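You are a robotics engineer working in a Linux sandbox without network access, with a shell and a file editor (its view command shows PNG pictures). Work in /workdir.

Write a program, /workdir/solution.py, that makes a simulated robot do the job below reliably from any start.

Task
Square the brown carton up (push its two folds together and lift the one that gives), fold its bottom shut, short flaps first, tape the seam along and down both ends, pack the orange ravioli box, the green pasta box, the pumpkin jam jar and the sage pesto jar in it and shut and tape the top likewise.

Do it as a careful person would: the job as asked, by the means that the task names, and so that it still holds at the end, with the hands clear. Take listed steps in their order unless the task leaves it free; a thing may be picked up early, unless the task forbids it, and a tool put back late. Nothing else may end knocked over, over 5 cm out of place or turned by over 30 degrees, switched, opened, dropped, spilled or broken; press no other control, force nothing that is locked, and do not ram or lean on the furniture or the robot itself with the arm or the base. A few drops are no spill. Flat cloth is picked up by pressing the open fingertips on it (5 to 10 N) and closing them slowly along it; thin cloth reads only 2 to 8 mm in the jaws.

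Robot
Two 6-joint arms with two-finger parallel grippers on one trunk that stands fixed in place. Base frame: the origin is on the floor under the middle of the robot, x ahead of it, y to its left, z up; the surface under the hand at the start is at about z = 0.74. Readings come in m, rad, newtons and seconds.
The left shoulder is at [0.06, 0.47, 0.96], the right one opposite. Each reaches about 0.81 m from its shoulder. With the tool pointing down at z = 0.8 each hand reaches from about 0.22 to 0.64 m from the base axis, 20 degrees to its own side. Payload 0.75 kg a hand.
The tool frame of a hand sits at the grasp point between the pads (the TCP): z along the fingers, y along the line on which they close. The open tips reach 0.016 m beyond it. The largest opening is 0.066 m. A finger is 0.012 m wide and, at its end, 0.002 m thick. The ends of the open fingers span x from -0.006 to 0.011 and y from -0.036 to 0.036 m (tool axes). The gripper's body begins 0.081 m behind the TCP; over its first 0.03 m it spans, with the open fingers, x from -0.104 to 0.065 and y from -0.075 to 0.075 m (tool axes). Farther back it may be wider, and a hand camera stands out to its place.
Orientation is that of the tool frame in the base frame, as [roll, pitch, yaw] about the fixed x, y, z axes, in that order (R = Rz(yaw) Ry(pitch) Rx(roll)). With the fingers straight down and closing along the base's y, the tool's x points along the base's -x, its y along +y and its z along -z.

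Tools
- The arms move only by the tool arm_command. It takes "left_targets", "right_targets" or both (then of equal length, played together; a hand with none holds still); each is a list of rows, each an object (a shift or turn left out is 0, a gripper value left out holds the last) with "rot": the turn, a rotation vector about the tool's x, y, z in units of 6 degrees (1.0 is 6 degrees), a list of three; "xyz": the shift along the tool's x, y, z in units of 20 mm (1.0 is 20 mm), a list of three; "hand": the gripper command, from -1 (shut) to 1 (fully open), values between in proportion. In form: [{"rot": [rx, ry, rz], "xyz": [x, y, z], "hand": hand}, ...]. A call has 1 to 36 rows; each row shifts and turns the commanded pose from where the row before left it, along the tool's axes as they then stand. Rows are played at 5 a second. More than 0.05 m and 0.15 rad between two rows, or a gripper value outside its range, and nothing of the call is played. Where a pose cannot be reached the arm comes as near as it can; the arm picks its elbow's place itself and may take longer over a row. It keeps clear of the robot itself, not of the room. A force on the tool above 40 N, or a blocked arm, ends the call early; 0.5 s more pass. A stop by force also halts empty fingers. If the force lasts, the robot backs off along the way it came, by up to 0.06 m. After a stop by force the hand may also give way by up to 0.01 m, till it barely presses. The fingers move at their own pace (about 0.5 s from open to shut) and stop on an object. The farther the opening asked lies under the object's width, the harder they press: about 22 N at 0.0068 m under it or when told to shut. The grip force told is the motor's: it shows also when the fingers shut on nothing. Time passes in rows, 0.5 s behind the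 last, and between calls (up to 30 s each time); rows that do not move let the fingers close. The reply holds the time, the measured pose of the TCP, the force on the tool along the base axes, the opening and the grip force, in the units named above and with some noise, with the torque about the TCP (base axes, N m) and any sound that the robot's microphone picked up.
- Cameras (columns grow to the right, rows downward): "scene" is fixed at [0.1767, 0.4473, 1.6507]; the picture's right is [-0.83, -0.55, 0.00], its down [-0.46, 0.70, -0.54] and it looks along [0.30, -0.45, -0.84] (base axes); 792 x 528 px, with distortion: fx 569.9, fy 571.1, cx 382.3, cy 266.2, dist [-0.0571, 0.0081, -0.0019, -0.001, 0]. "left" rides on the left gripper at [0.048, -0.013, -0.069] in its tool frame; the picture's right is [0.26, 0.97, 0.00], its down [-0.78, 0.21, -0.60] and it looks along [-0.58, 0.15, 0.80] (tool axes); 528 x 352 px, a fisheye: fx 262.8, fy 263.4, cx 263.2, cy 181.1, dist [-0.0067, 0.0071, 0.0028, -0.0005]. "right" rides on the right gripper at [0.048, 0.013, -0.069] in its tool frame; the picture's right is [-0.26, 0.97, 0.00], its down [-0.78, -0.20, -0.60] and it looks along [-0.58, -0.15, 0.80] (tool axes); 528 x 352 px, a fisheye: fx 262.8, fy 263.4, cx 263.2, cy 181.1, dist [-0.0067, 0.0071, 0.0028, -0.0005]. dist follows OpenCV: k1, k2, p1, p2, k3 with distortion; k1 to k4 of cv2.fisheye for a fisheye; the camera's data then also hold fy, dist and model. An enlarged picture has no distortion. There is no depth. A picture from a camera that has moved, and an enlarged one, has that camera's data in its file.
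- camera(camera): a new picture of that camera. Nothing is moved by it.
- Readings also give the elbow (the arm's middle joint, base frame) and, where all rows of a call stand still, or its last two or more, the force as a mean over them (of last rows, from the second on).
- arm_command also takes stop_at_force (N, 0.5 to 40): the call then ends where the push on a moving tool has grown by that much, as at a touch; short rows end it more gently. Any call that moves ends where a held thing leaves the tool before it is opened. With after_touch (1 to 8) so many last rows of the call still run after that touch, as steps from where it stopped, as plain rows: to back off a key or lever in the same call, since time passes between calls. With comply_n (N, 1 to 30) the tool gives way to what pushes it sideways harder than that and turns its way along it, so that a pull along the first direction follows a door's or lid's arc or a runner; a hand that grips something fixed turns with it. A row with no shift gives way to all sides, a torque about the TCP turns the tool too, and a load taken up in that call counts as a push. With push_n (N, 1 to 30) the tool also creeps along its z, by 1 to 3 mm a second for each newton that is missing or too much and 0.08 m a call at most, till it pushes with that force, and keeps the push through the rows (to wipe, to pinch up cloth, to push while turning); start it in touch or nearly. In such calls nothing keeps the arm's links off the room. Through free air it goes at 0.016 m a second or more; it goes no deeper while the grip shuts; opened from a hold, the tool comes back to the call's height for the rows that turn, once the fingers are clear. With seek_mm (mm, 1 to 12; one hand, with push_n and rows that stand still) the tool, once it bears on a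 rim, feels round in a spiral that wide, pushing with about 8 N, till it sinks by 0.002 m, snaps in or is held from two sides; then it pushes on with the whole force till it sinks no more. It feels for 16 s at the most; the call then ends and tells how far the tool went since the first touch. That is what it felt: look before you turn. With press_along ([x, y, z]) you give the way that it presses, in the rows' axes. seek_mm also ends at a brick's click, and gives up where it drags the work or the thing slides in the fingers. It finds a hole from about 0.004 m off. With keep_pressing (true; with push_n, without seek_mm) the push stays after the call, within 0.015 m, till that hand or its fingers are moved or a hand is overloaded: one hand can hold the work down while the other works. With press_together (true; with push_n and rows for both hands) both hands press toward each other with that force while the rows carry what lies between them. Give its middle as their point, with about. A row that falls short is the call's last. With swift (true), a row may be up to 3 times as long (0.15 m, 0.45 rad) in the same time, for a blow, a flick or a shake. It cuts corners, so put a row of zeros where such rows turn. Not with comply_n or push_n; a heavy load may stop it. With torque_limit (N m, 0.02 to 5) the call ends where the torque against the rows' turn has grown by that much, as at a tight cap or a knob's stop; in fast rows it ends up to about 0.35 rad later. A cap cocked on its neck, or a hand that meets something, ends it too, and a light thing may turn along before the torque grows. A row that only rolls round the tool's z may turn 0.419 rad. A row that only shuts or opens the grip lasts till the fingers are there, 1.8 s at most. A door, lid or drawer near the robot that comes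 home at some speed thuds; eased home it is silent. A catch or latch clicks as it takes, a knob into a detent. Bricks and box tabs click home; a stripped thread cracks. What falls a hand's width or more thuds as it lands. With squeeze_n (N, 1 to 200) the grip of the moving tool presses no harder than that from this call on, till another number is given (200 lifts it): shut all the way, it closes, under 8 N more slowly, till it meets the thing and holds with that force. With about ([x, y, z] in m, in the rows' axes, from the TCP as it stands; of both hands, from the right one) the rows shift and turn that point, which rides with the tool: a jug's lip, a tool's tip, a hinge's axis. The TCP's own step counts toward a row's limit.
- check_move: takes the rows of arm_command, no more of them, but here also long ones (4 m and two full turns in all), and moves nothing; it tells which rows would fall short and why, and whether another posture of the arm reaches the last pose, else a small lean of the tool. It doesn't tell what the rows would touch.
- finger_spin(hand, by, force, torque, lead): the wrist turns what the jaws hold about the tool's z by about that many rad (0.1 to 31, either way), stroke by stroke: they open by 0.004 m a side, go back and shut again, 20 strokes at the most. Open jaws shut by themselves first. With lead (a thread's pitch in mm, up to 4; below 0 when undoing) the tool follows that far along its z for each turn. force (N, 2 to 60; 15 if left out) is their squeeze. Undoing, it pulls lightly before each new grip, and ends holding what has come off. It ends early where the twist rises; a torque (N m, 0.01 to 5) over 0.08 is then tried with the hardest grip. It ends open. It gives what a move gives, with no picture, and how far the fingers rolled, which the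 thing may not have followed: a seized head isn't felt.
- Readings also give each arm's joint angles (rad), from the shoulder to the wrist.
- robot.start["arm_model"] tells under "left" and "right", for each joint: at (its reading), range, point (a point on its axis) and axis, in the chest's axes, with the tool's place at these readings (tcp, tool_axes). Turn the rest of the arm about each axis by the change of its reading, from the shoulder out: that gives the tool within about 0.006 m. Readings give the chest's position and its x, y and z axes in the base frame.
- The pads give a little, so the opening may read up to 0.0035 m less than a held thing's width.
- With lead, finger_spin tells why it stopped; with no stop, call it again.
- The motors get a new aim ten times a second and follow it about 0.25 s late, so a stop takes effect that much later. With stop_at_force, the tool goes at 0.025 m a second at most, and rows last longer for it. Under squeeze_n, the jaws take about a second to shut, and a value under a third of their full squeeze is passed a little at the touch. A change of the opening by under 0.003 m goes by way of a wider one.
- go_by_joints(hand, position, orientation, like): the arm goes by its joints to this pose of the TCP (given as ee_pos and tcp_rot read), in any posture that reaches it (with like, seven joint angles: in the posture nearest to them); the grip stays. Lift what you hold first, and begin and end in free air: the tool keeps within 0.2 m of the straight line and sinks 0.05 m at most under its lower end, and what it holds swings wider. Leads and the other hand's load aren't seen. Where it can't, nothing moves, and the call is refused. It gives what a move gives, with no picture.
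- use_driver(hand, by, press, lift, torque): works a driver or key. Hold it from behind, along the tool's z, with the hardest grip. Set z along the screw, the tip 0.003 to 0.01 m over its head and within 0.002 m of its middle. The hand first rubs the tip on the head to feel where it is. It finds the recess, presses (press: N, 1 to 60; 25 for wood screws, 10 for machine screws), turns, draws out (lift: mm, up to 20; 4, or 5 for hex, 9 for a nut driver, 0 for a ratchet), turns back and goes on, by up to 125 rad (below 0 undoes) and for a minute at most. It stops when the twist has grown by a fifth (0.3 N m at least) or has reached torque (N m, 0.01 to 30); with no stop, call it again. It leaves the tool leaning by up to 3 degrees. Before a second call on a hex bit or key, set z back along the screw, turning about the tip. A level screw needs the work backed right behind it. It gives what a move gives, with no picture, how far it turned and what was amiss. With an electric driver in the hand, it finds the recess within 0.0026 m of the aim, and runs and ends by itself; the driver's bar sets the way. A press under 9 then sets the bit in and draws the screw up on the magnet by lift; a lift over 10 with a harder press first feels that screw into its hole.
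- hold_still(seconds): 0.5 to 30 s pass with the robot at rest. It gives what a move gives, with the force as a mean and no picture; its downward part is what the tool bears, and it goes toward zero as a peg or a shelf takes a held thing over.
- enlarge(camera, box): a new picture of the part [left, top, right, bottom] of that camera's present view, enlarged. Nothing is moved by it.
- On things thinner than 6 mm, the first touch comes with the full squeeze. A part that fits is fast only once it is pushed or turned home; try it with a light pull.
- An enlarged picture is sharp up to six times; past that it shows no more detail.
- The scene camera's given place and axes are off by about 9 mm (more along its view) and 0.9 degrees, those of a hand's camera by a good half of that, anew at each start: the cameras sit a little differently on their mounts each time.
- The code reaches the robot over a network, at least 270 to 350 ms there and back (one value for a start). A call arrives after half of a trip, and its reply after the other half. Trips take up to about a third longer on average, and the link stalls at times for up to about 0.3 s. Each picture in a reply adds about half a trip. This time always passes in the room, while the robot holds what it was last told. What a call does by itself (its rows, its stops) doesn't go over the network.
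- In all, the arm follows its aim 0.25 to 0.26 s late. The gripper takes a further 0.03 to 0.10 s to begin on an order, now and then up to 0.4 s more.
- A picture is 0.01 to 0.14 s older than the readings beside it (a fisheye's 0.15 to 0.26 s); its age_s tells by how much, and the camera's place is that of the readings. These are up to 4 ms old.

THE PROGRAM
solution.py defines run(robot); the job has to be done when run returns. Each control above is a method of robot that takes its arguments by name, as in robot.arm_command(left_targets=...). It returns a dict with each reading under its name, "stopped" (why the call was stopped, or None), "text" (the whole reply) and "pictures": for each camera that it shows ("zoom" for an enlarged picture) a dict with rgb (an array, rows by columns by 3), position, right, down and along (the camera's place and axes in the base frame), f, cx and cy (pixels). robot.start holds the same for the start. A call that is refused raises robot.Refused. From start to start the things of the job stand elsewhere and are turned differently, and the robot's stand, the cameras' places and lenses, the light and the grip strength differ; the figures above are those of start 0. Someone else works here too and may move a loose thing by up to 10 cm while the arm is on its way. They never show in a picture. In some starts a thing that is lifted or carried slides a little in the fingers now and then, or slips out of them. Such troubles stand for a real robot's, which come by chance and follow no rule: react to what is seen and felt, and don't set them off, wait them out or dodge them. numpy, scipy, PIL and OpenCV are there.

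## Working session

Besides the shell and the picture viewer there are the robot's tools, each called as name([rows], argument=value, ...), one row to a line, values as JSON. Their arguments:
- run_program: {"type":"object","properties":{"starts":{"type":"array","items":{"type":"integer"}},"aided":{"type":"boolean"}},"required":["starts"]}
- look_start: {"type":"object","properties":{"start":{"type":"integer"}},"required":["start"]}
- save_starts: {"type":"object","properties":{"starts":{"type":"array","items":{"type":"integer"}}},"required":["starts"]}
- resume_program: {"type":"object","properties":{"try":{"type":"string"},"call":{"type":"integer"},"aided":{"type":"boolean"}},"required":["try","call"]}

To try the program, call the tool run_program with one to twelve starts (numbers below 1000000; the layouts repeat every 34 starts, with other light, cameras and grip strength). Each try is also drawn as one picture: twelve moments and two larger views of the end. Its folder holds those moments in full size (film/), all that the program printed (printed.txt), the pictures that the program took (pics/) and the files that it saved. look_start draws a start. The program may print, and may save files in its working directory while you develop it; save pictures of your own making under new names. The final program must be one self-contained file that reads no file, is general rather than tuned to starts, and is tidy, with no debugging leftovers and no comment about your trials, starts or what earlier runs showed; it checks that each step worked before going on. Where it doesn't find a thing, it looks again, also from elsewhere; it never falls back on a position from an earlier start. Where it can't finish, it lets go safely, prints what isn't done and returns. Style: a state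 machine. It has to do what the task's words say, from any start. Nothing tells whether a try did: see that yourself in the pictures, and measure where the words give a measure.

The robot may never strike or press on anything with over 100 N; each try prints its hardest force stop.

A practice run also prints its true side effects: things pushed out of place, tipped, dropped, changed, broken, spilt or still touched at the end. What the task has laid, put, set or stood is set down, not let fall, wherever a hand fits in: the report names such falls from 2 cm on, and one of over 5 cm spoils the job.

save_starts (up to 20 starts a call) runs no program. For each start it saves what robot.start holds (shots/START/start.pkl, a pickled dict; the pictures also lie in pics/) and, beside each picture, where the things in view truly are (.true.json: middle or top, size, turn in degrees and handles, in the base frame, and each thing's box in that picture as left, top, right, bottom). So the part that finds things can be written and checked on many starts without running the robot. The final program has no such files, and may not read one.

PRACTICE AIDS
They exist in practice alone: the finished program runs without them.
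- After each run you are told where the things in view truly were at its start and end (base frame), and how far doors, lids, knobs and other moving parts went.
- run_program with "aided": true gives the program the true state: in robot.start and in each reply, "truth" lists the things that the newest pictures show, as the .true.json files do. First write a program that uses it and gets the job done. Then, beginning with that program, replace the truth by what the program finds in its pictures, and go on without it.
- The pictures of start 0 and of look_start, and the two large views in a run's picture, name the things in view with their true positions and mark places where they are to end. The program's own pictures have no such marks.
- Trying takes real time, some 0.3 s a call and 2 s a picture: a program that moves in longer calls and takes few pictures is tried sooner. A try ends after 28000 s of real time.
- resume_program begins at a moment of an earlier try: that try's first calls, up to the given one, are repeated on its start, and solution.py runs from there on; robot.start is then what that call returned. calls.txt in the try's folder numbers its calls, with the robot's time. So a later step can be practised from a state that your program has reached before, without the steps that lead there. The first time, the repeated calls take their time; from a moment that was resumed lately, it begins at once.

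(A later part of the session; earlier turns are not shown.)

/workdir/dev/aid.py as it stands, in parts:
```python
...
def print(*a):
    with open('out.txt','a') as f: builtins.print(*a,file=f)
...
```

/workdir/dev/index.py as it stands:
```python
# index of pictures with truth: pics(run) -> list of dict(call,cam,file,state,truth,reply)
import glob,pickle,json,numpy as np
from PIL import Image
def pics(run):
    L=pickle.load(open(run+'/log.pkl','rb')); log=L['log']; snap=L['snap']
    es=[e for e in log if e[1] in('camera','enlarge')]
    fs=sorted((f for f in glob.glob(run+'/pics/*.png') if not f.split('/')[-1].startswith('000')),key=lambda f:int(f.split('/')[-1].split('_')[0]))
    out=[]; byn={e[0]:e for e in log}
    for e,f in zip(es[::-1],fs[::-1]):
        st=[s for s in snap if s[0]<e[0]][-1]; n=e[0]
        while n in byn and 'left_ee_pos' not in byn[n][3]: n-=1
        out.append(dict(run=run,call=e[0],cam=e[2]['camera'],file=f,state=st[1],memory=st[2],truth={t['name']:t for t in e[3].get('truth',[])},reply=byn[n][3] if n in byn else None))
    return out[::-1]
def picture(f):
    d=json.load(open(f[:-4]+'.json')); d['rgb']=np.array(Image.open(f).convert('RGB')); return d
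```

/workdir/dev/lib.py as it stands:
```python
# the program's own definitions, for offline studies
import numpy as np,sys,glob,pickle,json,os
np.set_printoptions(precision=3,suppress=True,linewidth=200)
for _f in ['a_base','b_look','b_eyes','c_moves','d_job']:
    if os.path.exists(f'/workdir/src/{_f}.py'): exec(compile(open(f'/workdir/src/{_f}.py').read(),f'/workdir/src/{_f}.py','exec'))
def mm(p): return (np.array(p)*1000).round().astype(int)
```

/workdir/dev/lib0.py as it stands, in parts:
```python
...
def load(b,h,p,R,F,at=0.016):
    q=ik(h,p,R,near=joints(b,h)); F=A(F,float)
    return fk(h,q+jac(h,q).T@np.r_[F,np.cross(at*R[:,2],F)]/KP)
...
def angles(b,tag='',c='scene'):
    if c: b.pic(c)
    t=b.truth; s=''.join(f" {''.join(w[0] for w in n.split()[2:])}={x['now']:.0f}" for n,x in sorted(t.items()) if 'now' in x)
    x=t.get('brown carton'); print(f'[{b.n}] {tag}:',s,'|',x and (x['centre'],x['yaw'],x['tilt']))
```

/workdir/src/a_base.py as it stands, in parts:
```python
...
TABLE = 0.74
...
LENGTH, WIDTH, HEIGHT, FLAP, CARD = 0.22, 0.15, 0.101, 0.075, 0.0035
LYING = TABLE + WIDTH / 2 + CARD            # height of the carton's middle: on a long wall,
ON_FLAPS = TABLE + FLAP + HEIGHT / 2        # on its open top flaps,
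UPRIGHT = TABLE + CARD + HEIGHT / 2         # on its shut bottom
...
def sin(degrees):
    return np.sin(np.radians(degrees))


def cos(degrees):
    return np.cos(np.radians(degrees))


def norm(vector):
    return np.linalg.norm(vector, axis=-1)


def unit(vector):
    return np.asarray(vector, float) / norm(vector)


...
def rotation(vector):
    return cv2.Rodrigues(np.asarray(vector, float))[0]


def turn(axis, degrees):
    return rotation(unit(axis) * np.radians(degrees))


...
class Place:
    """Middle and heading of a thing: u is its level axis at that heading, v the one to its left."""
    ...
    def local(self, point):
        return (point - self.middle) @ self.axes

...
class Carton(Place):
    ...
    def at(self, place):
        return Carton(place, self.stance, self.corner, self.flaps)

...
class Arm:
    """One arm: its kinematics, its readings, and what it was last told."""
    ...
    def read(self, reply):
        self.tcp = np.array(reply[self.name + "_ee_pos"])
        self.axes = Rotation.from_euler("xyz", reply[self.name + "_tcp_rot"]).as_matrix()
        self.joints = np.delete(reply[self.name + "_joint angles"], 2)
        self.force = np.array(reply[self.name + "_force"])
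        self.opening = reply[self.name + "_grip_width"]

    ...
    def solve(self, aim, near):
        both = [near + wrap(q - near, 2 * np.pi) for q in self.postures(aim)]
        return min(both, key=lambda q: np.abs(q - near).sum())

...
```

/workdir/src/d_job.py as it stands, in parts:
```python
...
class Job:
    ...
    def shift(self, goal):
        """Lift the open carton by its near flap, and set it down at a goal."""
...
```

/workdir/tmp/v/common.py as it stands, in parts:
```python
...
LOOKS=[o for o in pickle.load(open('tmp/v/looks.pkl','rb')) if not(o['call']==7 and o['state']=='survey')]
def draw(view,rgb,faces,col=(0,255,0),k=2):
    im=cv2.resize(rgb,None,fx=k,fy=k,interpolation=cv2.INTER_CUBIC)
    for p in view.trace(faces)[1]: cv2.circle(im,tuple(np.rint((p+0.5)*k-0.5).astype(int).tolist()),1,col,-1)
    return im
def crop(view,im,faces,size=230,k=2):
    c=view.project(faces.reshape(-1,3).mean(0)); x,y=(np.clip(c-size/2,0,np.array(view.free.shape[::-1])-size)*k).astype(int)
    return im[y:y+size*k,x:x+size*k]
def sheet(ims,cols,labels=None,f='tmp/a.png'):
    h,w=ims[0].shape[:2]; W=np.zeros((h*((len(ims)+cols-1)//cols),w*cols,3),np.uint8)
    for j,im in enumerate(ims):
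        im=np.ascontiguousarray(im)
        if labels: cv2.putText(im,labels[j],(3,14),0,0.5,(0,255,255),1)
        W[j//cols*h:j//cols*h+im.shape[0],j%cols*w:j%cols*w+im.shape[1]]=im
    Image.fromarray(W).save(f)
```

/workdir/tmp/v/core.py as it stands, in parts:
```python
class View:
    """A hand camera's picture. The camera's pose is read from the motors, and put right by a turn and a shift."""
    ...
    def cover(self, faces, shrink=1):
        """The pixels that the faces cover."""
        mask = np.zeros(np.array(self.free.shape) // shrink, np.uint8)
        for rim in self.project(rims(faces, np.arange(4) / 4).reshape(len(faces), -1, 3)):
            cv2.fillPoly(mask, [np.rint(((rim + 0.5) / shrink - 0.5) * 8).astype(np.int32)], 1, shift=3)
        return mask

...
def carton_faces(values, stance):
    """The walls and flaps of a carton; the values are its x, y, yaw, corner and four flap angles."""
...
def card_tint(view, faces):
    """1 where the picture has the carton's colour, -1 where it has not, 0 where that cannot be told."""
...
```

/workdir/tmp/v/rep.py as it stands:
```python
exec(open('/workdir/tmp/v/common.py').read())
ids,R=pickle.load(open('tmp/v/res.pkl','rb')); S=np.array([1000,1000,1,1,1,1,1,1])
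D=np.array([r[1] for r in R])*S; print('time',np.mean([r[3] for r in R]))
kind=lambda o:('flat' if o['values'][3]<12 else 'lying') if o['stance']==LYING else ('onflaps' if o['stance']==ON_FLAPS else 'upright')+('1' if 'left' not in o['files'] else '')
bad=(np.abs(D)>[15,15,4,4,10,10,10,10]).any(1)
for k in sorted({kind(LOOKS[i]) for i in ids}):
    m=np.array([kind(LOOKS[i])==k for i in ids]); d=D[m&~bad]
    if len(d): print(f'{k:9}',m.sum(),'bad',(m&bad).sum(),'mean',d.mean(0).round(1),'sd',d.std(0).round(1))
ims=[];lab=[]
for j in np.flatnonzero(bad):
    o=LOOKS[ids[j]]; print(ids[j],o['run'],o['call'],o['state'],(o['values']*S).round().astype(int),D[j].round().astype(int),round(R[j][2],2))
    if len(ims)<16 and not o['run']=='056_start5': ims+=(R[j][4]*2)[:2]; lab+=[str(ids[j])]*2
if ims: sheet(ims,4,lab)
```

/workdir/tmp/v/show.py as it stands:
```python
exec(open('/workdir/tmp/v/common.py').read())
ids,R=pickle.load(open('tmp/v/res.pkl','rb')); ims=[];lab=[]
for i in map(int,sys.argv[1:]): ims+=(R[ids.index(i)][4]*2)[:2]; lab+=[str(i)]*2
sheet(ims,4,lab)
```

View /workdir/tmp/a.png

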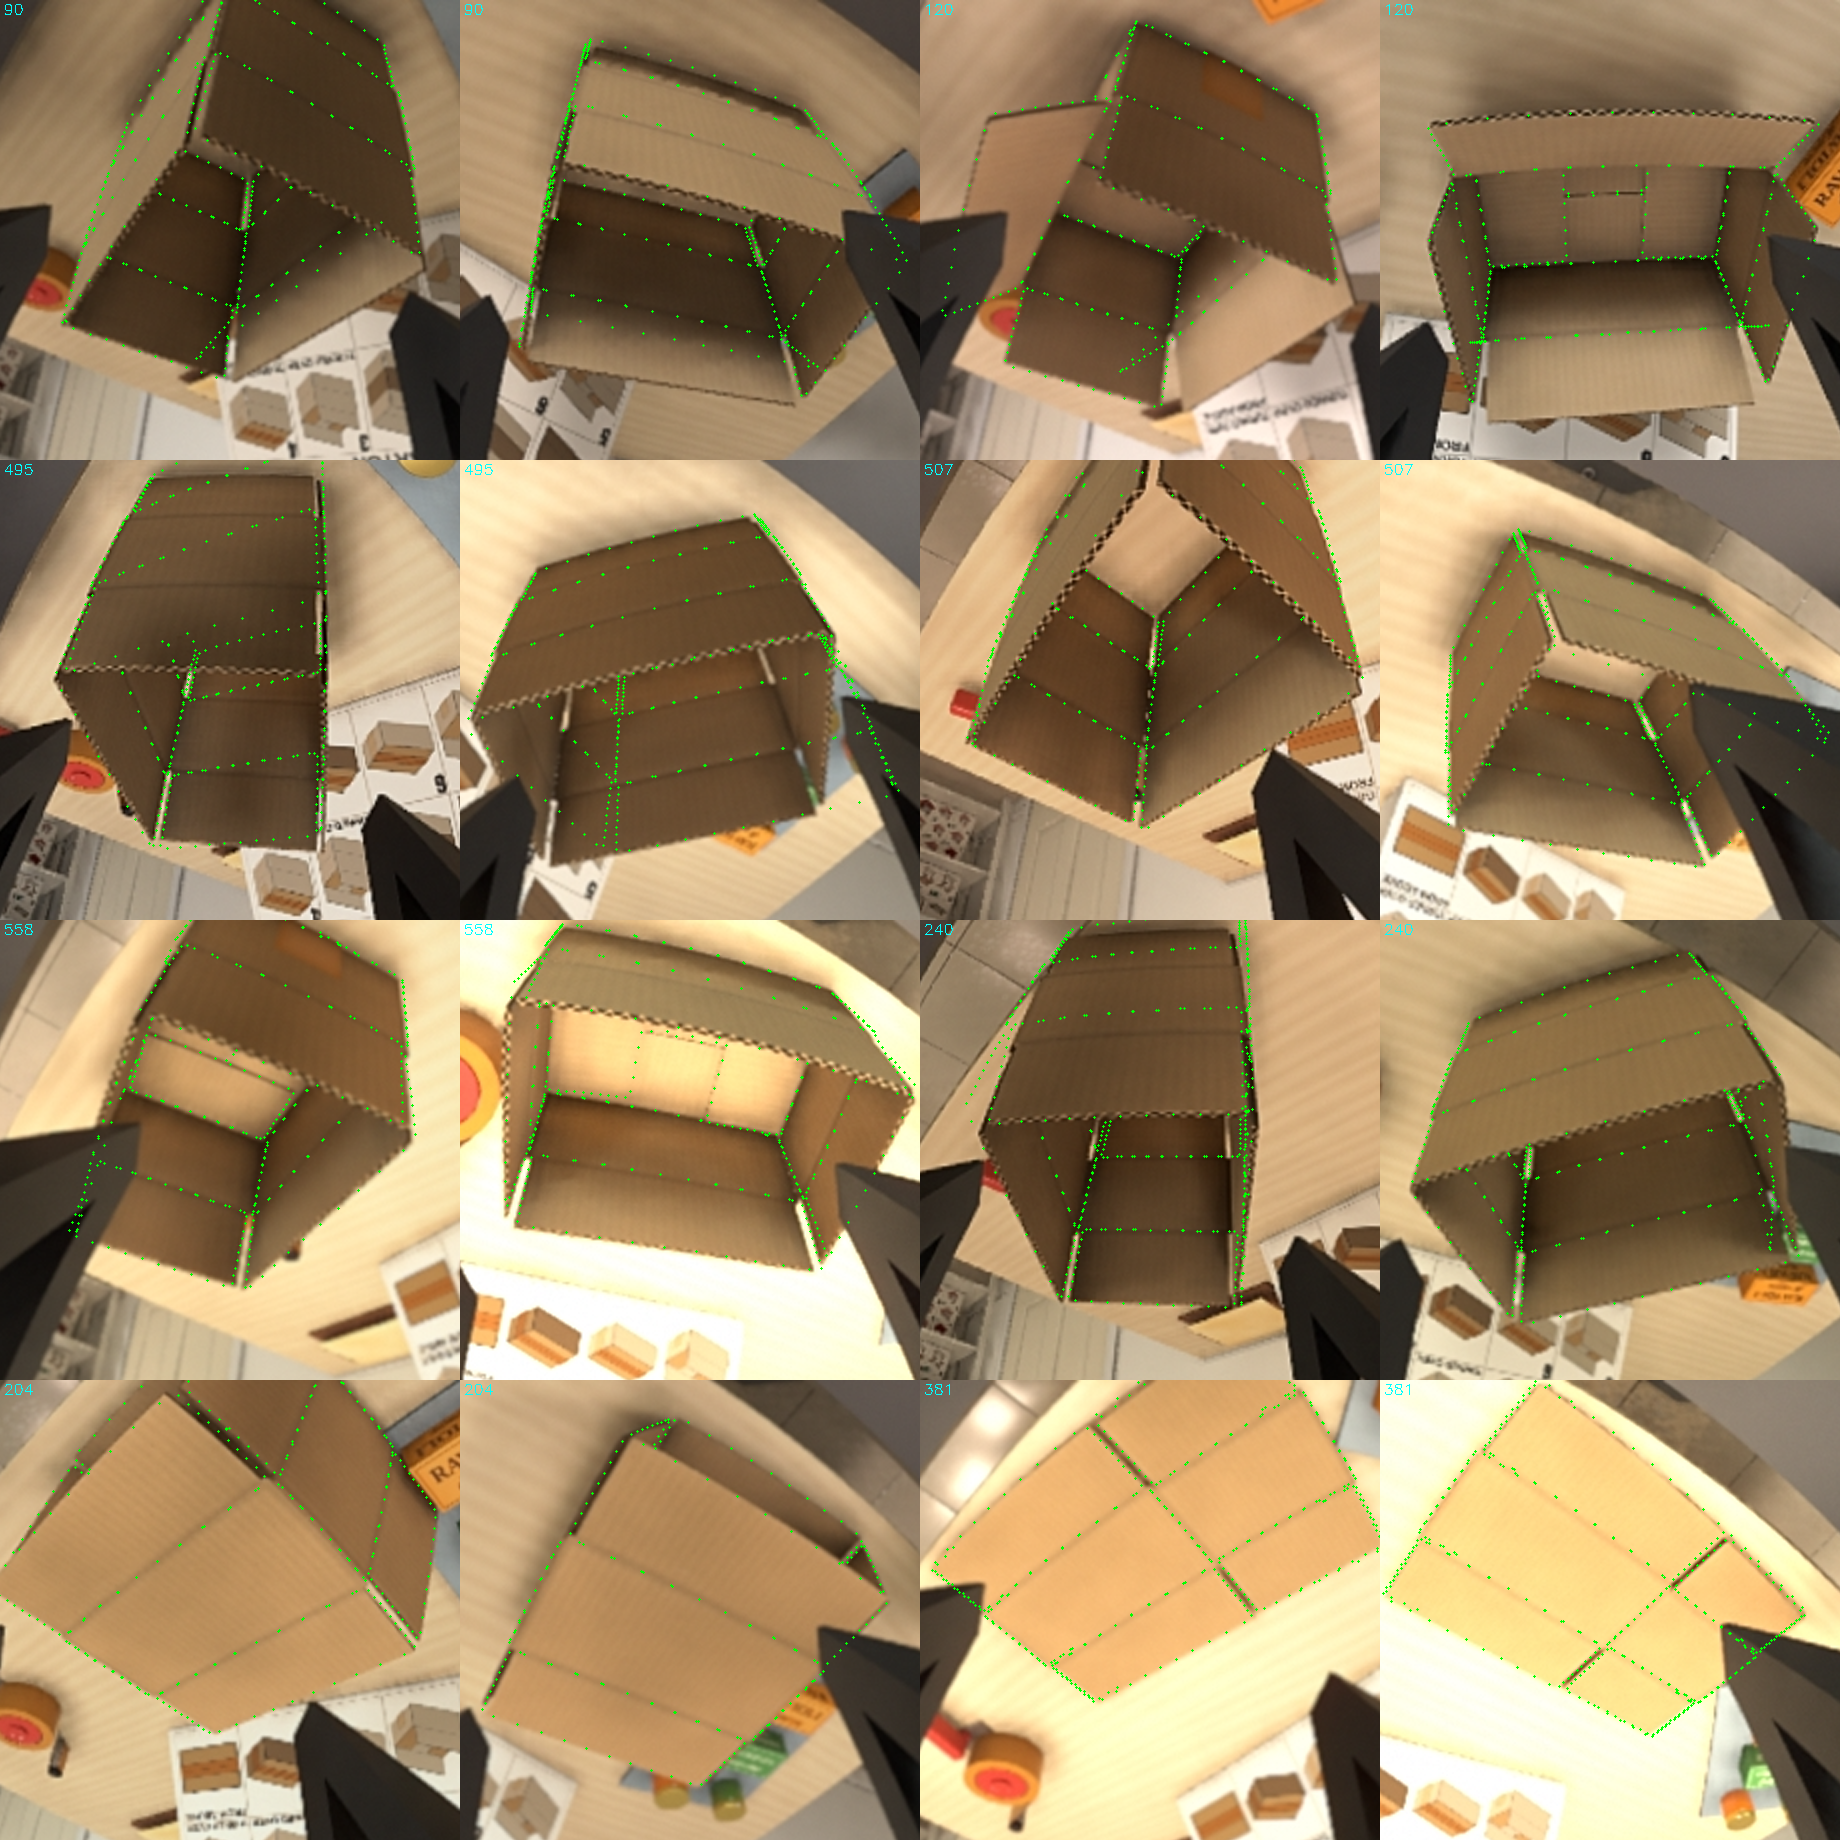

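```bash
cd /workdir && cat > tmp/v/t5.py <<'E'
exec(open('/workdir/tmp/v/common.py').read())
import collections
for name,sel in(('onflaps',lambda o:o['stance']==ON_FLAPS and abs(o['values'][3]-90)<2 and np.abs(o['values'][4:]).max()<1.1),('closed',lambda o:o['stance']==ON_FLAPS and abs(o['values'][3]-90)<2 and o['values'][4:].min()>89),('upright',lambda o:o['stance']==UPRIGHT and np.abs(o['values'][4:]).max()<1.1),('flat',lambda o:o['values'][3]<2.5),('lying',lambda o:o['stance']==LYING and o['values'][3]>70)):
    D=collections.defaultdict(list); cs=[]
    for o in LOOKS:
        if sel(o):
            b=Place([*o['values'][:2],TABLE],o['values'][2]); cs.append(o['values'][3])
            for n,t in o['truth'].items():
                if 'carton' in n and 'centre' in t: D[n].append([*b.local(np.array(t['centre'])),*b.local(np.array(t.get('pivot',t['centre'])))])
    print(name,len(cs),np.mean(cs))
    for n in sorted(D): print('  ',n[12:].ljust(20),(np.mean(D[n],0)*1000).round(1))
E
python3 tmp/v/t5.py
cat > tmp/v/t6.py <<'E'
exec(open('/workdir/tmp/v/common.py').read())
E=pickle.load(open('tmp/v/camerr.pkl','rb')); LK={(o['run'],o['call']):o for o in LOOKS}
H=np.zeros((2,2,50,50))
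for run,call,cam,e,sup,tab in E[::5]:
    if sup<0.45: continue
    o=LK[run,call]; v=View(picture(o['files'][cam])); v.error=e; F=carton_faces(o['values'],o['stance']); card_tint(v,F); c=v.cover(F)
    ins=(cv2.erode(c,np.ones((5,5)))>0)&v.free; out=(cv2.dilate(c,np.ones((61,61)))>0)&(cv2.dilate(c,np.ones((5,5)))==0)&v.free
    tb=out&(abs(v.warm-v.table)<0.04); L=np.median(v.light[tb]); G=np.median(v.green[tb])
    for k,m in enumerate((ins,out)):
        H[0,k]+=np.histogram2d((v.light-L)[m],(v.warm-v.table)[m],50,[[-1.5,0.5],[-0.4,0.6]])[0]
        H[1,k]+=np.histogram2d((v.green-G)[m],(v.warm-v.table)[m],50,[[-0.15,0.15],[-0.4,0.6]])[0]
ims=[]
for h in H:
    im=np.dstack([np.log1p(h[0]/50),np.log1p(h[1]/50),np.log1p(h[1]/50)]); im=cv2.resize((im/im.max()*255).astype(np.uint8),None,fx=12,fy=12,interpolation=0); im[:,240]=255; im[:,300:301:1]=120; im[:,360]=120; ims.append(im)
ims[0][450]=255; ims[1][300]=255
sheet(ims,2,['x: warm -0.4..0.6, y: light -1.5..0.5','y: green -0.15..0.15'])
E
python3 tmp/v/t6.py
```

```text
onflaps 9 90.43333333333334
                        [-77.1  -0.6 126.  -77.1  -0.6 126. ]
    back bottom flap    [ 76.9   0.6 215.   76.9   0.7 177. ]
    back top flap       [76.   0.6 38.  76.9  0.7 76. ]
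    back wall           [  76.9    0.7  126.    74.8 -109.4  126. ]
    front bottom flap   [-77.2  -0.6 215.  -77.1  -0.6 177. ]
    front top flap      [-76.6  -0.6  38.  -77.1  -0.6  76. ]
    left bottom flap    [  0. 112. 211.   0. 112. 173.]
    left top flap       [  0.2 112.   42.    0.  112.   80. ]
    left wall           [  0.  112.  126.   74.8 110.6 126. ]
    right bottom flap   [  -0.3 -111.8  211.    -0.3 -111.8  173. ]
    right wall          [   0.  -112.   126.   -75.3 -110.6  126. ]
closed 39 89.93846153846152
                        [-76.8   0.1 126.2 -76.8   0.1 126.2]
    back bottom flap    [ 38.6   0.1 177.1  76.8   0.1 177.1]
    back top flap       [76.1 -0.2 38.1 76.7 -0.1 76.1]
    back wall           [  76.8   -0.   126.2   74.8 -110.   126.4]
    front bottom flap   [-38.8   0.  177.1 -76.9   0.1 177.1]
    front top flap      [-76.6  -0.   38.1 -76.8  -0.   76.1]
    left bottom flap    [ -0.1  73.8 173.    0.  111.9 173. ]
    left top flap       [  0.  111.8  41.8  -0.  111.8  79.9]
    left wall           [  0.  111.8 126.   75.2 110.  126. ]
    right bottom flap   [  -0.1  -73.6  173.3   -0.3 -111.7  173.3]
    right top flap      [  -0.4 -111.7   42.    -0.4 -111.7   80. ]
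    right wall          [  -0.  -111.8  126.4  -75.1 -110.   126.4]
upright 11 89.36363636363636
                        [76.7  0.8 53.3 76.7  0.8 53.3]
    back bottom flap    [-38.2  -0.8   2.  -76.6  -0.8   2. ]
    back top flap       [-76.9  -0.6 141.  -77.2  -0.8 103. ]
    back wall           [ -76.9   -0.7   52.2  -75.1 -110.5   52.2]
    front bottom flap   [39.1  0.8  2.5 77.4  0.9  3. ]
    front top flap      [ 75.9   0.9 141.9  76.4   0.8 103.9]
    left bottom flap    [  0.6  73.7   6.1   0.3 111.8   6.5]
    left top flap       [ -0.6 111.8 137.5  -0.4 111.8  99.5]
    left wall           [ -0.  111.8  52.6 -74.8 109.4  52.2]
    right bottom flap   [  -0.   -73.6    6.2    0.6 -111.8    6.6]
    right top flap      [  -0.3 -111.9  137.5   -0.  -111.9   99.5]
    right wall          [  -0.  -111.8   52.6   75.1 -109.2   53.3]
flat 90 2.0
                        [-0.1 75.   2.  -0.1 75.   2. ]
    back bottom flap    [-88.9 -74.8  11.  -50.7 -74.9  11. ]
    back top flap       [ 89.2 -74.4  11.   51.3 -74.7  11. ]
    back wall           [   0.1  -74.9   11.     0.2 -184.8    9. ]
    front bottom flap   [-88.8  75.    2.  -50.6  75.    2. ]
    front top flap      [88.8 75.2  2.  50.5 75.3  2. ]
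    left bottom flap    [-84.9 110.3   8.  -46.8 110.2   8. ]
    left top flap       [ 85.  110.2   8.   46.8 110.1   8. ]
    left wall           [ -0.1 110.2   8.   -0.   35.3   9. ]
    right bottom flap   [ -85.  -110.     4.   -46.9 -109.8    4. ]
    right wall          [  -0.1 -110.2    4.    -0.   -34.9    3. ]
lying 36 79.88055555555556
                        [-0.  13.6  2.9 -0.  13.6  2.9]
    back bottom flap    [-89.  -13.6 152.3 -50.8 -13.5 152.4]
    back top flap       [ 88.7 -13.4 152.5  50.5 -13.4 152.5]
    back wall           [  -0.1  -13.6  152.5    0.  -123.5  149.6]
    front bottom flap   [-88.8  13.5   2.8 -50.6  13.6   2.8]
    front top flap      [89.1 15.4  3.8 51.  15.6  3.4]
    left bottom flap    [-85.  111.7  78.9 -46.9 111.8  78.9]
    left top flap       [ 84.8 111.9  79.1  46.5 111.9  79. ]
    left wall           [ -0.1 111.8  78.9  -0.3  96.5 151.7]
    right bottom flap   [ -84.9 -111.8   76.2  -46.7 -111.8   76.3]
    right top flap      [  85.  -111.7   76.5   46.8 -111.8   76.4]
    right wall          [   0.1 -111.8   76.6    0.1  -96.4    3.3]
```

View /workdir/tmp/a.png

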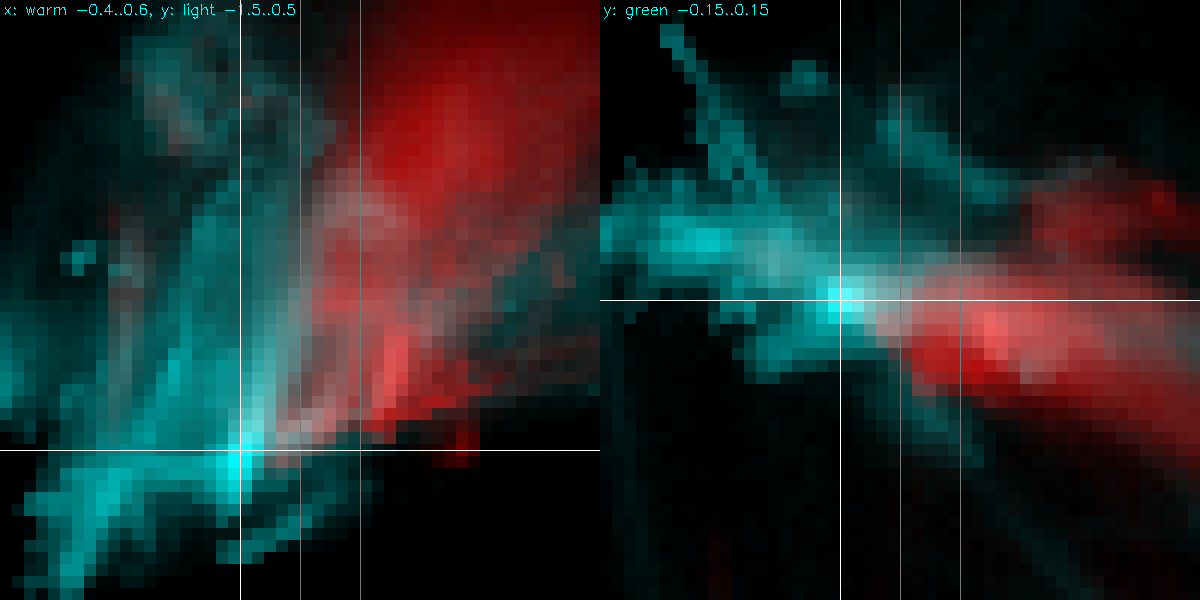

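```bash
cd /workdir && cat > tmp/v/core.py <<'E'
STATIONS = (np.arange(10) + 0.5) / 10
MOUNT_DOUBT = np.array([0.04, 0.028, 0.042, 0.0055, 0.0055, 0.006])     # of a camera's turn and shift, in the tool's axes
POSTURE_DOUBT = np.array([0.006, 0.006, 0.006, 0.0015, 0.0015, 0.002])  # what of this changes from look to look
PAR = dict(blur=0.9, k=0.03, base=0.3, reg=0.06, gain=30, FL=0.0765, FB=0.0765, GL=0.001, GS=0.003, EXT=0.0, OFF=0.0018, H=0.1014, DS=0.0037)


def rims(faces, stations=STATIONS):
    """Points along the sides of four-cornered faces."""
    return (faces[:, :, None] + (np.roll(faces, -1, axis=1) - faces)[:, :, None] * stations[:, None]).reshape(-1, 3)


class View:
    """A hand camera's picture. The camera's pose is read from the motors, and put right by a turn and a shift."""

    def __init__(self, picture):
        self.lens = np.array([picture["f"], picture["fy"]]), np.array([picture["cx"], picture["cy"]]), picture["dist"]
        self.read_position = np.array(picture["position"])
        self.read_axes = np.column_stack([picture[name] for name in ("right", "down", "along")])
        self.error = np.zeros(6)
        logs = np.log(cv2.GaussianBlur(picture["rgb"].astype(np.float32), (0, 0), PAR['blur']) + 6)
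        self.light = logs.mean(axis=2)
        self.warm, self.green = logs[..., 0] - logs[..., 2], logs[..., 1] - (logs[..., 0] + logs[..., 2]) / 2
        dark = (self.light < np.log(95)) & (self.warm < 0.36) & (self.green < 0.1)
        dark = cv2.morphologyEx(dark.astype(np.uint8), cv2.MORPH_OPEN, np.ones((5, 5)))
        self.free = cv2.dilate(dark, np.ones((7, 7))) == 0
        slopes = sum((cv2.Sobel(layer, -1, 1, 0) + 1j * cv2.Sobel(layer, -1, 0, 1)) ** 2 / 64
                     for layer in (self.light, 1.5 * self.warm, 2 * self.green))
        self.edges = self.free * slopes / (np.abs(slopes) + PAR['k'] ** 2)

    @property
    def position(self):
        return self.read_position + self.error[3:]

    def project(self, points, change=0.0):
        error = self.error + change
        local = (points - self.read_position - error[3:]) @ (rotation(error[:3]) @ self.read_axes)
        focal, centre, dist = self.lens
        radius = norm(local[..., :2]) + 1e-9
        angle = np.arctan2(radius, local[..., 2])
        return centre + focal * local[..., :2] * (angle * np.polyval([*dist[::-1], 1], angle ** 2) / radius)[..., None]

    def rays(self, pixels):
        focal, centre, dist = self.lens
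        flat = (pixels - centre) / focal
        angle = radius = norm(flat) + 1e-9
        for _ in range(3):
            angle = radius / np.polyval([*dist[::-1], 1], angle ** 2)
        local = np.concatenate([flat * (np.sin(angle) / radius)[..., None], np.cos(angle)[..., None]], axis=-1)
        return local @ (rotation(self.error[:3]) @ self.read_axes).T

    def on_plane(self, pixels, z):
        rays = self.rays(pixels)
        return self.position + rays * ((z - self.position[2]) / rays[..., 2])[..., None]

    def sample(self, layer, pixels):
        x, y = np.moveaxis(np.rint(pixels).astype(int), -1, 0)
        inside = (x >= 0) & (x < layer.shape[1]) & (y >= 0) & (y < layer.shape[0])
        return layer[y * inside, x * inside] * inside

    def cover(self, faces, shrink=1):
        """The pixels that the faces cover."""
        mask = np.zeros(np.array(self.free.shape) // shrink, np.uint8)
        for rim in self.project(rims(faces, np.arange(4) / 4)).reshape(len(faces), -1, 2):
            cv2.fillPoly(mask, [np.rint(((rim + 0.5) / shrink - 0.5) * 8).astype(np.int32)], 1, shift=3)
        return mask

    def trace(self, faces):
        """Which points of the faces' rims are in sight; their pixels, their normals and the length each stands for."""
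        points = rims(faces)
        sides = faces[:, [1, 3]] - faces[:, :1]
        frames = np.linalg.inv(np.concatenate([sides, np.cross(sides[:, :1], sides[:, 1:])], axis=1))
        eye, rays = (self.position - faces[:, :1]) @ frames, (points - self.position) @ frames
        share = -eye[..., 2] / (rays[..., 2] + 1e-12)
        across = np.maximum(*[np.abs(eye[..., k] + share * rays[..., k] - 0.5) for k in (0, 1)])
        seen = ~((share > 0) & (share < 0.996) & (across < 0.52)).any(axis=0)
        pixels = self.project(points[seen])
        steps = (self.project(rims(faces, STATIONS + 0.1 / len(STATIONS))[seen]) - pixels) * 10
        lengths = norm(steps) + 1e-9
        along = steps @ [1, 1j] / lengths
        spots = pixels @ [1, 1j]
        apart = (spots[:, None] - spots) * along.conj()
        same = (np.abs(apart.imag) < 2.5) & (np.abs(apart.real) <= lengths / 2) & ((along[:, None] * along.conj()).imag ** 2 < 0.1)
        return seen, pixels, steps[:, ::-1] * [1, -1] / lengths[:, None], lengths / np.maximum(1, same.sum(axis=1))

    def support(self, pixels, normals):
        """How well the picture's edges lie across the normals at the pixels, from -1 to 1."""
        return (self.sample(self.edges, pixels) * (normals @ [1, -1j]) ** 2).real


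def carton_faces(values, stance, d=PAR):
    """The walls and flaps of a carton; the values are its x, y, yaw, corner and four flap angles."""
    x, y, yaw, corner, *flaps = values
    across, along = np.array([sin(corner), -cos(corner), 0]) * WIDTH / 2, Y * LENGTH / 2
    faces = []
    for middle, half, angle, short in zip((-across, across, along, -along), (along, along, across, across), flaps, (0, 0, 1, 1)):
        inward = unit(np.array([half[1], -half[0], 0]))
        inward *= -np.sign(inward @ middle)
        middle, rise = middle - inward * d['OFF'], Z * (d['H'] / 2 - d['DS'] * short)
        wall = half * (1 + d['EXT'] / norm(half))
        faces.append([middle - wall - rise, middle + wall - rise, middle + wall + rise, middle - wall + rise])
        half = half * (1 - (d['GS'] if short else d['GL']) / norm(half))
        for end, bent in ((1, angle), (-1, 90 * (stance == UPRIGHT))):
            hinge, flap = middle + end * rise, (d['FL'] if end > 0 or stance == LYING else d['FB']) * (end * Z * cos(bent) + inward * sin(bent))
            faces.append([hinge - half, hinge + half, hinge + half + flap, hinge - half + flap])
    lying = stance == LYING
    height = TABLE + CARD + WIDTH / 2 * sin(corner) if lying else stance + (0.0005 if stance == ON_FLAPS else -0.0013)
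    return np.array(faces) @ (turn(Z, yaw) @ turn(Y, -90 * lying)).T + [x, y, height]


def align(shape, values, spread, views, errors, doubt, blurs):
    """Draw the edges of shape(values), and the cameras with them, onto the edges in the pictures.

    The cameras are expected to be off by errors, with the covariance doubt. Gives the values and what doubt is left.
    """
    guess, values, count = np.array(values), np.array(values), len(values)
    prior = block_diag(np.diag(1 / np.square(spread)), np.linalg.inv(doubt))
    for blur in blurs:
        faces = shape(values)
        points = rims(faces)
        moved = np.array([rims(shape(values + step)) for step in np.diag(spread) * 1e-3])
        normal = prior.copy()
        pull = prior @ np.concatenate([guess - values, errors - np.ravel([view.error for view in views])])
        for k, view in enumerate(views):
            seen, pixels, normals, lengths = view.trace(faces)
            offsets = np.arange(-2.5, 2.51, 0.25) * blur
            probes = pixels[:, None] + offsets[:, None] * normals[:, None]
            votes = np.maximum(view.support(probes, normals[:, None]), 0) ** 3 * np.exp(-0.5 * (offsets / blur) ** 2)
            total = votes.sum(axis=1) + 1e-9
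            miss, weight = 1.4 * votes @ offsets / total, total / (total + 1) * lengths / PAR['gain'] / blur
            slopes = np.zeros((len(prior), len(pixels), 2))
            slopes[:count] = (view.project(moved[:, seen]) - pixels) / (1e-3 * np.array(spread))[:, None, None]
            slopes[count + 6 * k:][:6] = [(view.project(points[seen], step) - pixels) / 1e-5 for step in 1e-5 * np.eye(6)]
            slopes = (slopes * normals).sum(axis=-1)
            normal += slopes * weight @ slopes.T
            pull += slopes * weight @ miss
        step = np.linalg.solve(normal, pull)
        values = values + step[:count]
        for view, change in zip(views, step[count:].reshape(-1, 6)):
            view.error = view.error + change
    return values, np.linalg.inv(normal)[count:, count:]


def find_shift(view, faces, colour, reach):
    """How well the faces fit at best when they are shifted in the picture, and that shift."""
    _, pixels, normals, lengths = view.trace(faces)
    cover = view.cover(faces, 3)
    marks = np.zeros(cover.shape, complex)
    x, y = np.rint((pixels + 0.5) / 3 - 0.5).astype(int).T
    inside = (x >= 0) & (x < cover.shape[1]) & (y >= 0) & (y < cover.shape[0])
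    np.add.at(marks, (y[inside], x[inside]), (lengths * (normals @ [1, 1j]) ** 2)[inside])
    left, top, width, height = cv2.boundingRect(cover)
    if not width:
        return 0.0, np.zeros(2)
    pattern = np.dstack([marks.real, marks.imag, cover])[top:top + height, left:left + width].astype(np.float32)
    fits = cv2.matchTemplate(colour[top:top + height + 2 * reach, left:left + width + 2 * reach], pattern, cv2.TM_CCORR)
    _, best, _, where = cv2.minMaxLoc(fits)
    return best, 3.0 * (np.array(where) - reach)


def coarse_layers(view, tint, reach):
    layers = np.dstack([view.edges.real, view.edges.imag, PAR.get('creg', 0.4) * tint]).astype(np.float32)
    small = cv2.resize(cv2.GaussianBlur(layers, (0, 0), 2), tuple(np.array(tint.shape[::-1]) // 3), interpolation=cv2.INTER_AREA)
    return np.pad(small, ((reach, reach), (reach, reach), (0, 0)))


def card_tint(view, faces):
    """1 where the picture has the carton's colour, -1 where it has not, 0 where that cannot be told."""
    grid = view.project(np.array([[x, y, TABLE] for x in np.arange(0.3, 0.66, 0.01) for y in np.arange(-0.6, 0.3, 0.01)]))
    bare = view.free & (cv2.dilate(view.cover(faces), np.ones((15, 15))) == 0) & (view.warm > 0.2) & (view.warm < 0.8)
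    warmth = view.warm + 0.1 * view.light
    view.table = np.median(view.sample(warmth, grid)[view.sample(bare, grid)])
    more = warmth - view.table
    return view.free * (np.clip((more - 0.055) / 0.04, -1, 1) - np.clip((more - 0.7) / 0.1, 0, 1))


def aim_view(view, point, pixel):
    """Turn a view so that a point shows at a pixel."""
    spin = np.cross(view.rays(pixel), unit(point - view.position))
    view.error = np.concatenate([Rotation.from_matrix(rotation(spin) @ rotation(view.error[:3])).as_rotvec(), view.error[3:]])


def merit(view, faces):
    """How well the faces' edges and their cover agree with a picture."""
    _, pixels, normals, lengths = view.trace(faces)
    found = view.support(pixels[:, None] + np.arange(-1, 2)[:, None] * normals[:, None], normals[:, None]).max(axis=1)
    return (lengths * (found - PAR['base'] * view.sample(view.free, pixels))).sum() + PAR['reg'] * view.tint[view.cover(faces) > 0].sum()


def fit_carton(views, errors, doubt, values, stance, yaws, corners, scan):
    def shape(values):
        return carton_faces(values, stance)
    values, reach = np.array(values, float), 30
    for view, error in zip(views, errors.reshape(-1, 6)):
        view.error = error
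        view.tint = card_tint(view, shape(values))
        view.layers = coarse_layers(view, view.tint, reach)
    for rounds in ([(yaw, corner) for yaw in yaws for corner in corners],
                   [(yaw, corner) for yaw in (-8, -4, 0, 4, 8) for corner in ((-7, 0, 7) if len(corners) > 1 else (0,))]):
        options = [values + [0, 0, yaw, corner, 0, 0, 0, 0] for yaw, corner in rounds if 0 < values[3] + corner < 150]
        fits = [[find_shift(view, faces, view.layers, reach) for view in views] for faces in map(shape, options)]
        best = np.argmax([sum(score for score, _ in fit) for fit in fits])
        values = options[best]
        middle = shape(values)[::3].mean(axis=(0, 1))
        pixels = [view.project(middle) + shift for view, (_, shift) in zip(views, fits[best])]
        middle = np.mean([view.on_plane(pixel, middle[2]) for view, pixel in zip(views, pixels)], axis=0)
        values[:2] = middle[:2]
    for view, pixel in zip(views, pixels):
        aim_view(view, middle, pixel)
    spread = [0.05, 0.05, 15, 15 if len(corners) > 1 else 0.5, *[8 if k in scan else 1 for k in range(4)]]
    for blurs in ([4, 4, 3, 3, 2, 2, 2], [3, 2, 2, 1.5, 1.5]):
        values, _ = align(shape, values, spread, views, errors, doubt, blurs)
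        for flap in scan:
            options = [np.where(np.arange(8) == 4 + flap, angle, values) for angle in range(-100, 101, 4)]
            values = max(options, key=lambda option: sum(merit(view, shape(option)) for view in views) - 0.1 * abs(option - values).sum())
    return align(shape, values, spread, views, errors, doubt, [2, 1.5, 1.5, 1.2, 1.2, 1, 1, 1])


class Mounts:
    """What is known of how far each hand's camera is turned and shifted from where it is read."""

    def __init__(self):
        self.errors, self.doubt = np.tile([0, 0, 0, 0.002, 0, 0.003], 2), np.diag(np.tile(MOUNT_DOUBT, 2) ** 2)

    def expected(self, arms):
        self.link = np.vstack([np.kron(np.eye(2)[[(1 - arm.side) // 2]], block_diag(arm.axes, arm.axes)) for arm in arms])
        return self.link @ self.errors, self.link @ self.doubt @ self.link.T + np.diag(np.tile(POSTURE_DOUBT, len(arms)) ** 2)

    def learn(self, arms, found, left):
        errors, doubt = self.expected(arms)
        gain = self.doubt @ self.link.T @ np.linalg.inv(doubt)
        self.errors = self.errors + gain @ (found - errors)
        self.doubt = self.doubt + gain @ (left - doubt) @ gain.T + np.diag(np.tile(POSTURE_DOUBT, 2) ** 2) * PAR.get('drift', 0.1)
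E
cat > tmp/v/t7.py <<'E'
# dimensions
exec(open('/workdir/tmp/v/common.py').read())
from multiprocessing import Pool
E={(r[0],r[1],r[2]):r for r in pickle.load(open('tmp/v/camerr.pkl','rb'))}
K=['FL','FB','GL','GS','EXT','OFF','H','DS']
def one(o):
    cs=[c for c in('left','right') if c in o['files']]; V=[View(picture(o['files'][c])) for c in cs]
    for v,c in zip(V,cs): v.error=E[o['run'],o['call'],c][3]
    sh=lambda p:carton_faces(o['values'],o['stance'],dict(zip(K,p)))
    return align(sh,[PAR[k] for k in K],[0.003]*5+[0.002,0.0003,0.002],V,np.ravel([v.error for v in V]),np.diag(np.tile([0.03]*3+[0.008]*3,len(V))**2),[2,2,1.5,1.5,1.2,1.2,1,1,1,1])[0]
for name,sel in(('flat',lambda o:o['values'][3]<3),('lying',lambda o:o['stance']==LYING and o['values'][3]>50),('open',lambda o:o['stance']==ON_FLAPS and o['values'][4:].max()<10),('short',lambda o:o['stance']==ON_FLAPS and o['values'][4:6].max()<10 and o['values'][7]>60),('shut',lambda o:o['values'][4:].min()>80),('upright',lambda o:o['stance']==UPRIGHT and o['values'][4:].max()<10)):
    L=[o for o in LOOKS if sel(o) and o['run']!='056_start5']; L=L[::max(1,len(L)//30)]
    with Pool(2) as p: R=np.array(p.map(one,L))
    print(name,len(L),dict(zip(K,(np.median(R,0)*1000).round(1).tolist())),(R.std(0)*1000).round(1))
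E
python3 tmp/v/t7.py
```

```text
flat 44 {'FL': 75.6, 'FB': 76.5, 'GL': 2.0, 'GS': 2.8, 'EXT': 1.8, 'OFF': 1.8, 'H': 101.4, 'DS': 3.1} [0.6 0.  0.3 0.3 0.2 0.3 0.  0.7]
lying 49 {'FL': 75.8, 'FB': 76.5, 'GL': 1.8, 'GS': 2.9, 'EXT': 1.3, 'OFF': 1.9, 'H': 101.4, 'DS': 3.8} [0.6 0.  0.6 0.6 0.3 0.2 0.  0.5]
open 33 {'FL': 76.0, 'FB': 75.2, 'GL': 1.7, 'GS': 2.6, 'EXT': 0.6, 'OFF': 1.9, 'H': 101.4, 'DS': 4.1} [1.2 0.9 0.7 1.1 0.8 0.3 0.  0.6]
short 53 {'FL': 76.2, 'FB': 76.2, 'GL': 2.2, 'GS': 2.5, 'EXT': 1.0, 'OFF': 1.9, 'H': 101.4, 'DS': 3.3} [0.4 0.8 0.6 0.9 0.5 0.2 0.  0.8]
shut 33 {'FL': 76.5, 'FB': 75.7, 'GL': 0.5, 'GS': 3.0, 'EXT': 0.3, 'OFF': 1.7, 'H': 101.4, 'DS': 3.9} [0.4 0.9 0.6 0.5 0.6 0.2 0.  0.5]
upright 40 {'FL': 76.3, 'FB': 75.5, 'GL': 2.2, 'GS': 2.6, 'EXT': 1.1, 'OFF': 1.9, 'H': 101.4, 'DS': 4.5} [1.  1.6 0.7 0.8 0.5 0.3 0.  0.8]
```

```bash
cd /workdir && sed -i 's/FL=0.0765, FB=0.0765, GL=0.001, GS=0.003, EXT=0.0,/FL=0.076, FB=0.076, GL=0.0023, GS=0.0023, EXT=0.0012,/' tmp/v/core.py && cat > tmp/v/t3.py <<'E'
exec(open('/workdir/tmp/v/common.py').read())
from multiprocessing import Pool
for a in sys.argv[2:]: k,v=a.split('='); PAR[k]=float(v)
def seq(run):
    M=Mounts(); out=[]
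    for i,o in enumerate(LOOKS):
        if o['run']!=run: continue
        rng=np.random.default_rng(i); pics={c:picture(o['files'][c]) for c in('left','right') if c in o['files']}; V=[View(p) for p in pics.values()]
        arms=[Arm(c) for c in pics]; [a.read(o['reply']) for a in arms]
        T=o['values']; flat=T[3]<12; ly=o['stance']==LYING; st=o['state']
        scan=[] if ly or st in('return_gun','turn_over') else [0,1] if st in('hold_flaps','fold_far_flap') else [2,3,0,1]
        g=T+rng.normal(size=8)*[0.015,0.015,12 if flat else 6,0 if flat else 6,*[(10 if abs(T[4+k])>5 else 2)*(k in scan) for k in range(4)]]
        t=time.time(); r,left=fit_carton(V,*M.expected(arms),g,o['stance'],range(-30,31,10),(0,) if flat else (-15,0,15),scan); t=time.time()-t
        F=carton_faces(r,o['stance']); sup=[]
        for v in V: _,px,n,l=v.trace(F); sup.append((v.support(px,n)*l).sum()/(l*v.sample(v.free,px)).sum())
        if min(sup)>0.4: M.learn(arms,np.ravel([v.error for v in V]),left)
        out.append((i,(r,r-T,min(sup),t,[crop(v,draw(v,p['rgb'],F),F) for v,p in zip(V,pics.values())],[v.error for v in V])))
    return out
runs=sorted({o['run'] for o in LOOKS if any(__import__('re').match(p,o['run']) for p in sys.argv[1].split(','))})
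with Pool(2) as p: R=sum(p.map(seq,runs,1),[])
pickle.dump(([r[0] for r in R],[r[1] for r in R]),open('tmp/v/res.pkl','wb'))
E
cat >> tmp/v/rep.py <<'E'
for run in sorted({LOOKS[i]['run'] for i in ids}):
    m=np.array([LOOKS[i]['run']==run and LOOKS[i]['stance']!=LYING for i in ids])
    if m.sum()>2: print(run,m.sum(),np.median(D[m,:4],0).round(1),D[m&~bad,:4].std(0).round(1),'first',D[[LOOKS[i]['run']==run for i in ids]][0,:3].round())
print('support',np.percentile([r[2] for r,b in zip(R,bad) if not b],[0,2,10,50]))
E
time python3 tmp/v/t3.py 060,055_start11,055_start24,054_start19 && python3 tmp/v/rep.py
```

```text
time 1.0661079755851202
flat      16 bad 2 mean [3.  1.2 0.3 0.1 0.  0.3 0.3 0. ] sd [5.6 7.1 1.8 0.2 0.1 0.1 0.2 0. ]
lying     12 bad 1 mean [ 1.5 -3.2  0.1 -0.   0.1  0.2  0.4  0.1] sd [4.3 7.3 1.5 0.6 0.2 0.6 0.6 0.1]
onflaps   84 bad 1 mean [-2.  -1.4  0.1  0.2  0.5 -0.2  0.3 -0. ] sd [4.4 5.1 1.2 0.5 1.3 1.1 1.  1. ]
onflaps1  18 bad 0 mean [-1.9 -1.7  0.3  0.  -1.  -1.7 -0.   0. ] sd [4.1 5.5 1.2 0.4 1.9 0.9 0.  0. ]
upright   37 bad 6 mean [-2.7 -2.9  0.8  1.4 -0.7  0.7  0.6 -0.2] sd [2.5 4.1 1.2 1.5 2.9 1.7 1.  1.1]
upright1  1 bad 0 mean [-5.1 -8.1  0.6  0.8 -1.9 -2.4  0.  -0. ] sd [0. 0. 0. 0. 0. 0. 0. 0.]
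198 055_start24 599 next_good [ 357 -212    7   88   -8  -36    0    0] [-7 -2  2  5 11 -9  1  0] 0.61
199 055_start24 623 next_good [ 357 -212    7   88   -8  -36    0    0] [-8 -1  2  5 11 -8  2  0] 0.65
201 055_start24 670 next_good [ 388 -143   44   88   18  -36    0    0] [ 0  3  2  4  4 -4  0  0] 0.61
489 060_start0 481 spread_flap [ 400 -212   11   88   -1  -60    0    0] [ 1  4  0  4 -1 -2  1  0] 0.63
519 060_start23 3 survey [ 355 -335   18    2    0    0    0    0] [ 3 15  1  0  0  0  0  0] 0.62
522 060_start23 79 line_up [ 356 -152   12   85    0   -1    0    0] [ 1  4  1  0 -3 32  0  0] 0.47
544 060_start3 3 survey [ 380 -127  -16    2    0    0    0    0] [-16  -2  -2   0   0   0   0   0] 0.56
545 060_start3 60 square_up [368 -38  -5  76   0   0   0   0] [-14 -31  -2  22   0   0   0   1] 0.57
558 060_start3 487 spread_flap [ 353 -197   14   88    0    1    0    0] [-7  3  0  4  1  0  1 -1] 0.61
559 060_start3 505 spread_flap [ 344 -198   15   88   -1  -66    0    0] [-9  1 -1  5  3 -1  0  0] 0.66
054_start19 3 [ 1.7 -3.3 -1.6  0.6] [0.5 1.4 0.3 0.6] first [-0.  4. -2.]
055_start11 25 [-3.4 -4.  -0.   0.5] [1.8 1.2 0.3 0.5] first [-5. -6. -1.]
055_start24 21 [-3.5 -1.4  2.4  2.8] [2.3 1.3 0.2 1.5] first [1. 1. 1.]
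060_start0 11 [-2.2  3.2  0.8  0. ] [1.5 1.1 0.3 1.2] first [0. 8. 1.]
060_start1 13 [ 5.2 -6.3 -0.6  0. ] [1.7 1.  0.4 0.3] first [13. -8. -1.]
060_start14 12 [-1.9  7.3  1.4  0.2] [1.7 0.8 0.3 1.4] first [ 3. 12.  3.]
060_start23 9 [-3.4  3.8 -0.3  0.1] [1.3 0.8 0.2 0.4] first [ 3. 15.  1.]
060_start27 11 [ 2.8 -8.9 -1.5 -0.1] [1.4 1.2 0.3 0.4] first [  6. -12.  -2.]
060_start3 14 [-9.4  1.4 -0.9  0.6] [1.2 1.2 0.4 0.6] first [-16.  -2.  -2.]
060_start5 11 [-0.8  0.5  1.4 -0.3] [1.1 1.5 0.5 0.8] first [14. -3.  3.]
060_start9 10 [-3.8 -7.9 -0.3  0.4] [1.  0.8 0.2 0.4] first [ -4. -13.  -1.]
support [0.436 0.519 0.544 0.621]
real	1m37.936s
user	3m5.395s
sys	0m0.669s
```

```bash
cd /workdir && python3 tmp/v/show.py 522 545 198 519
```

```text
(no output)
```

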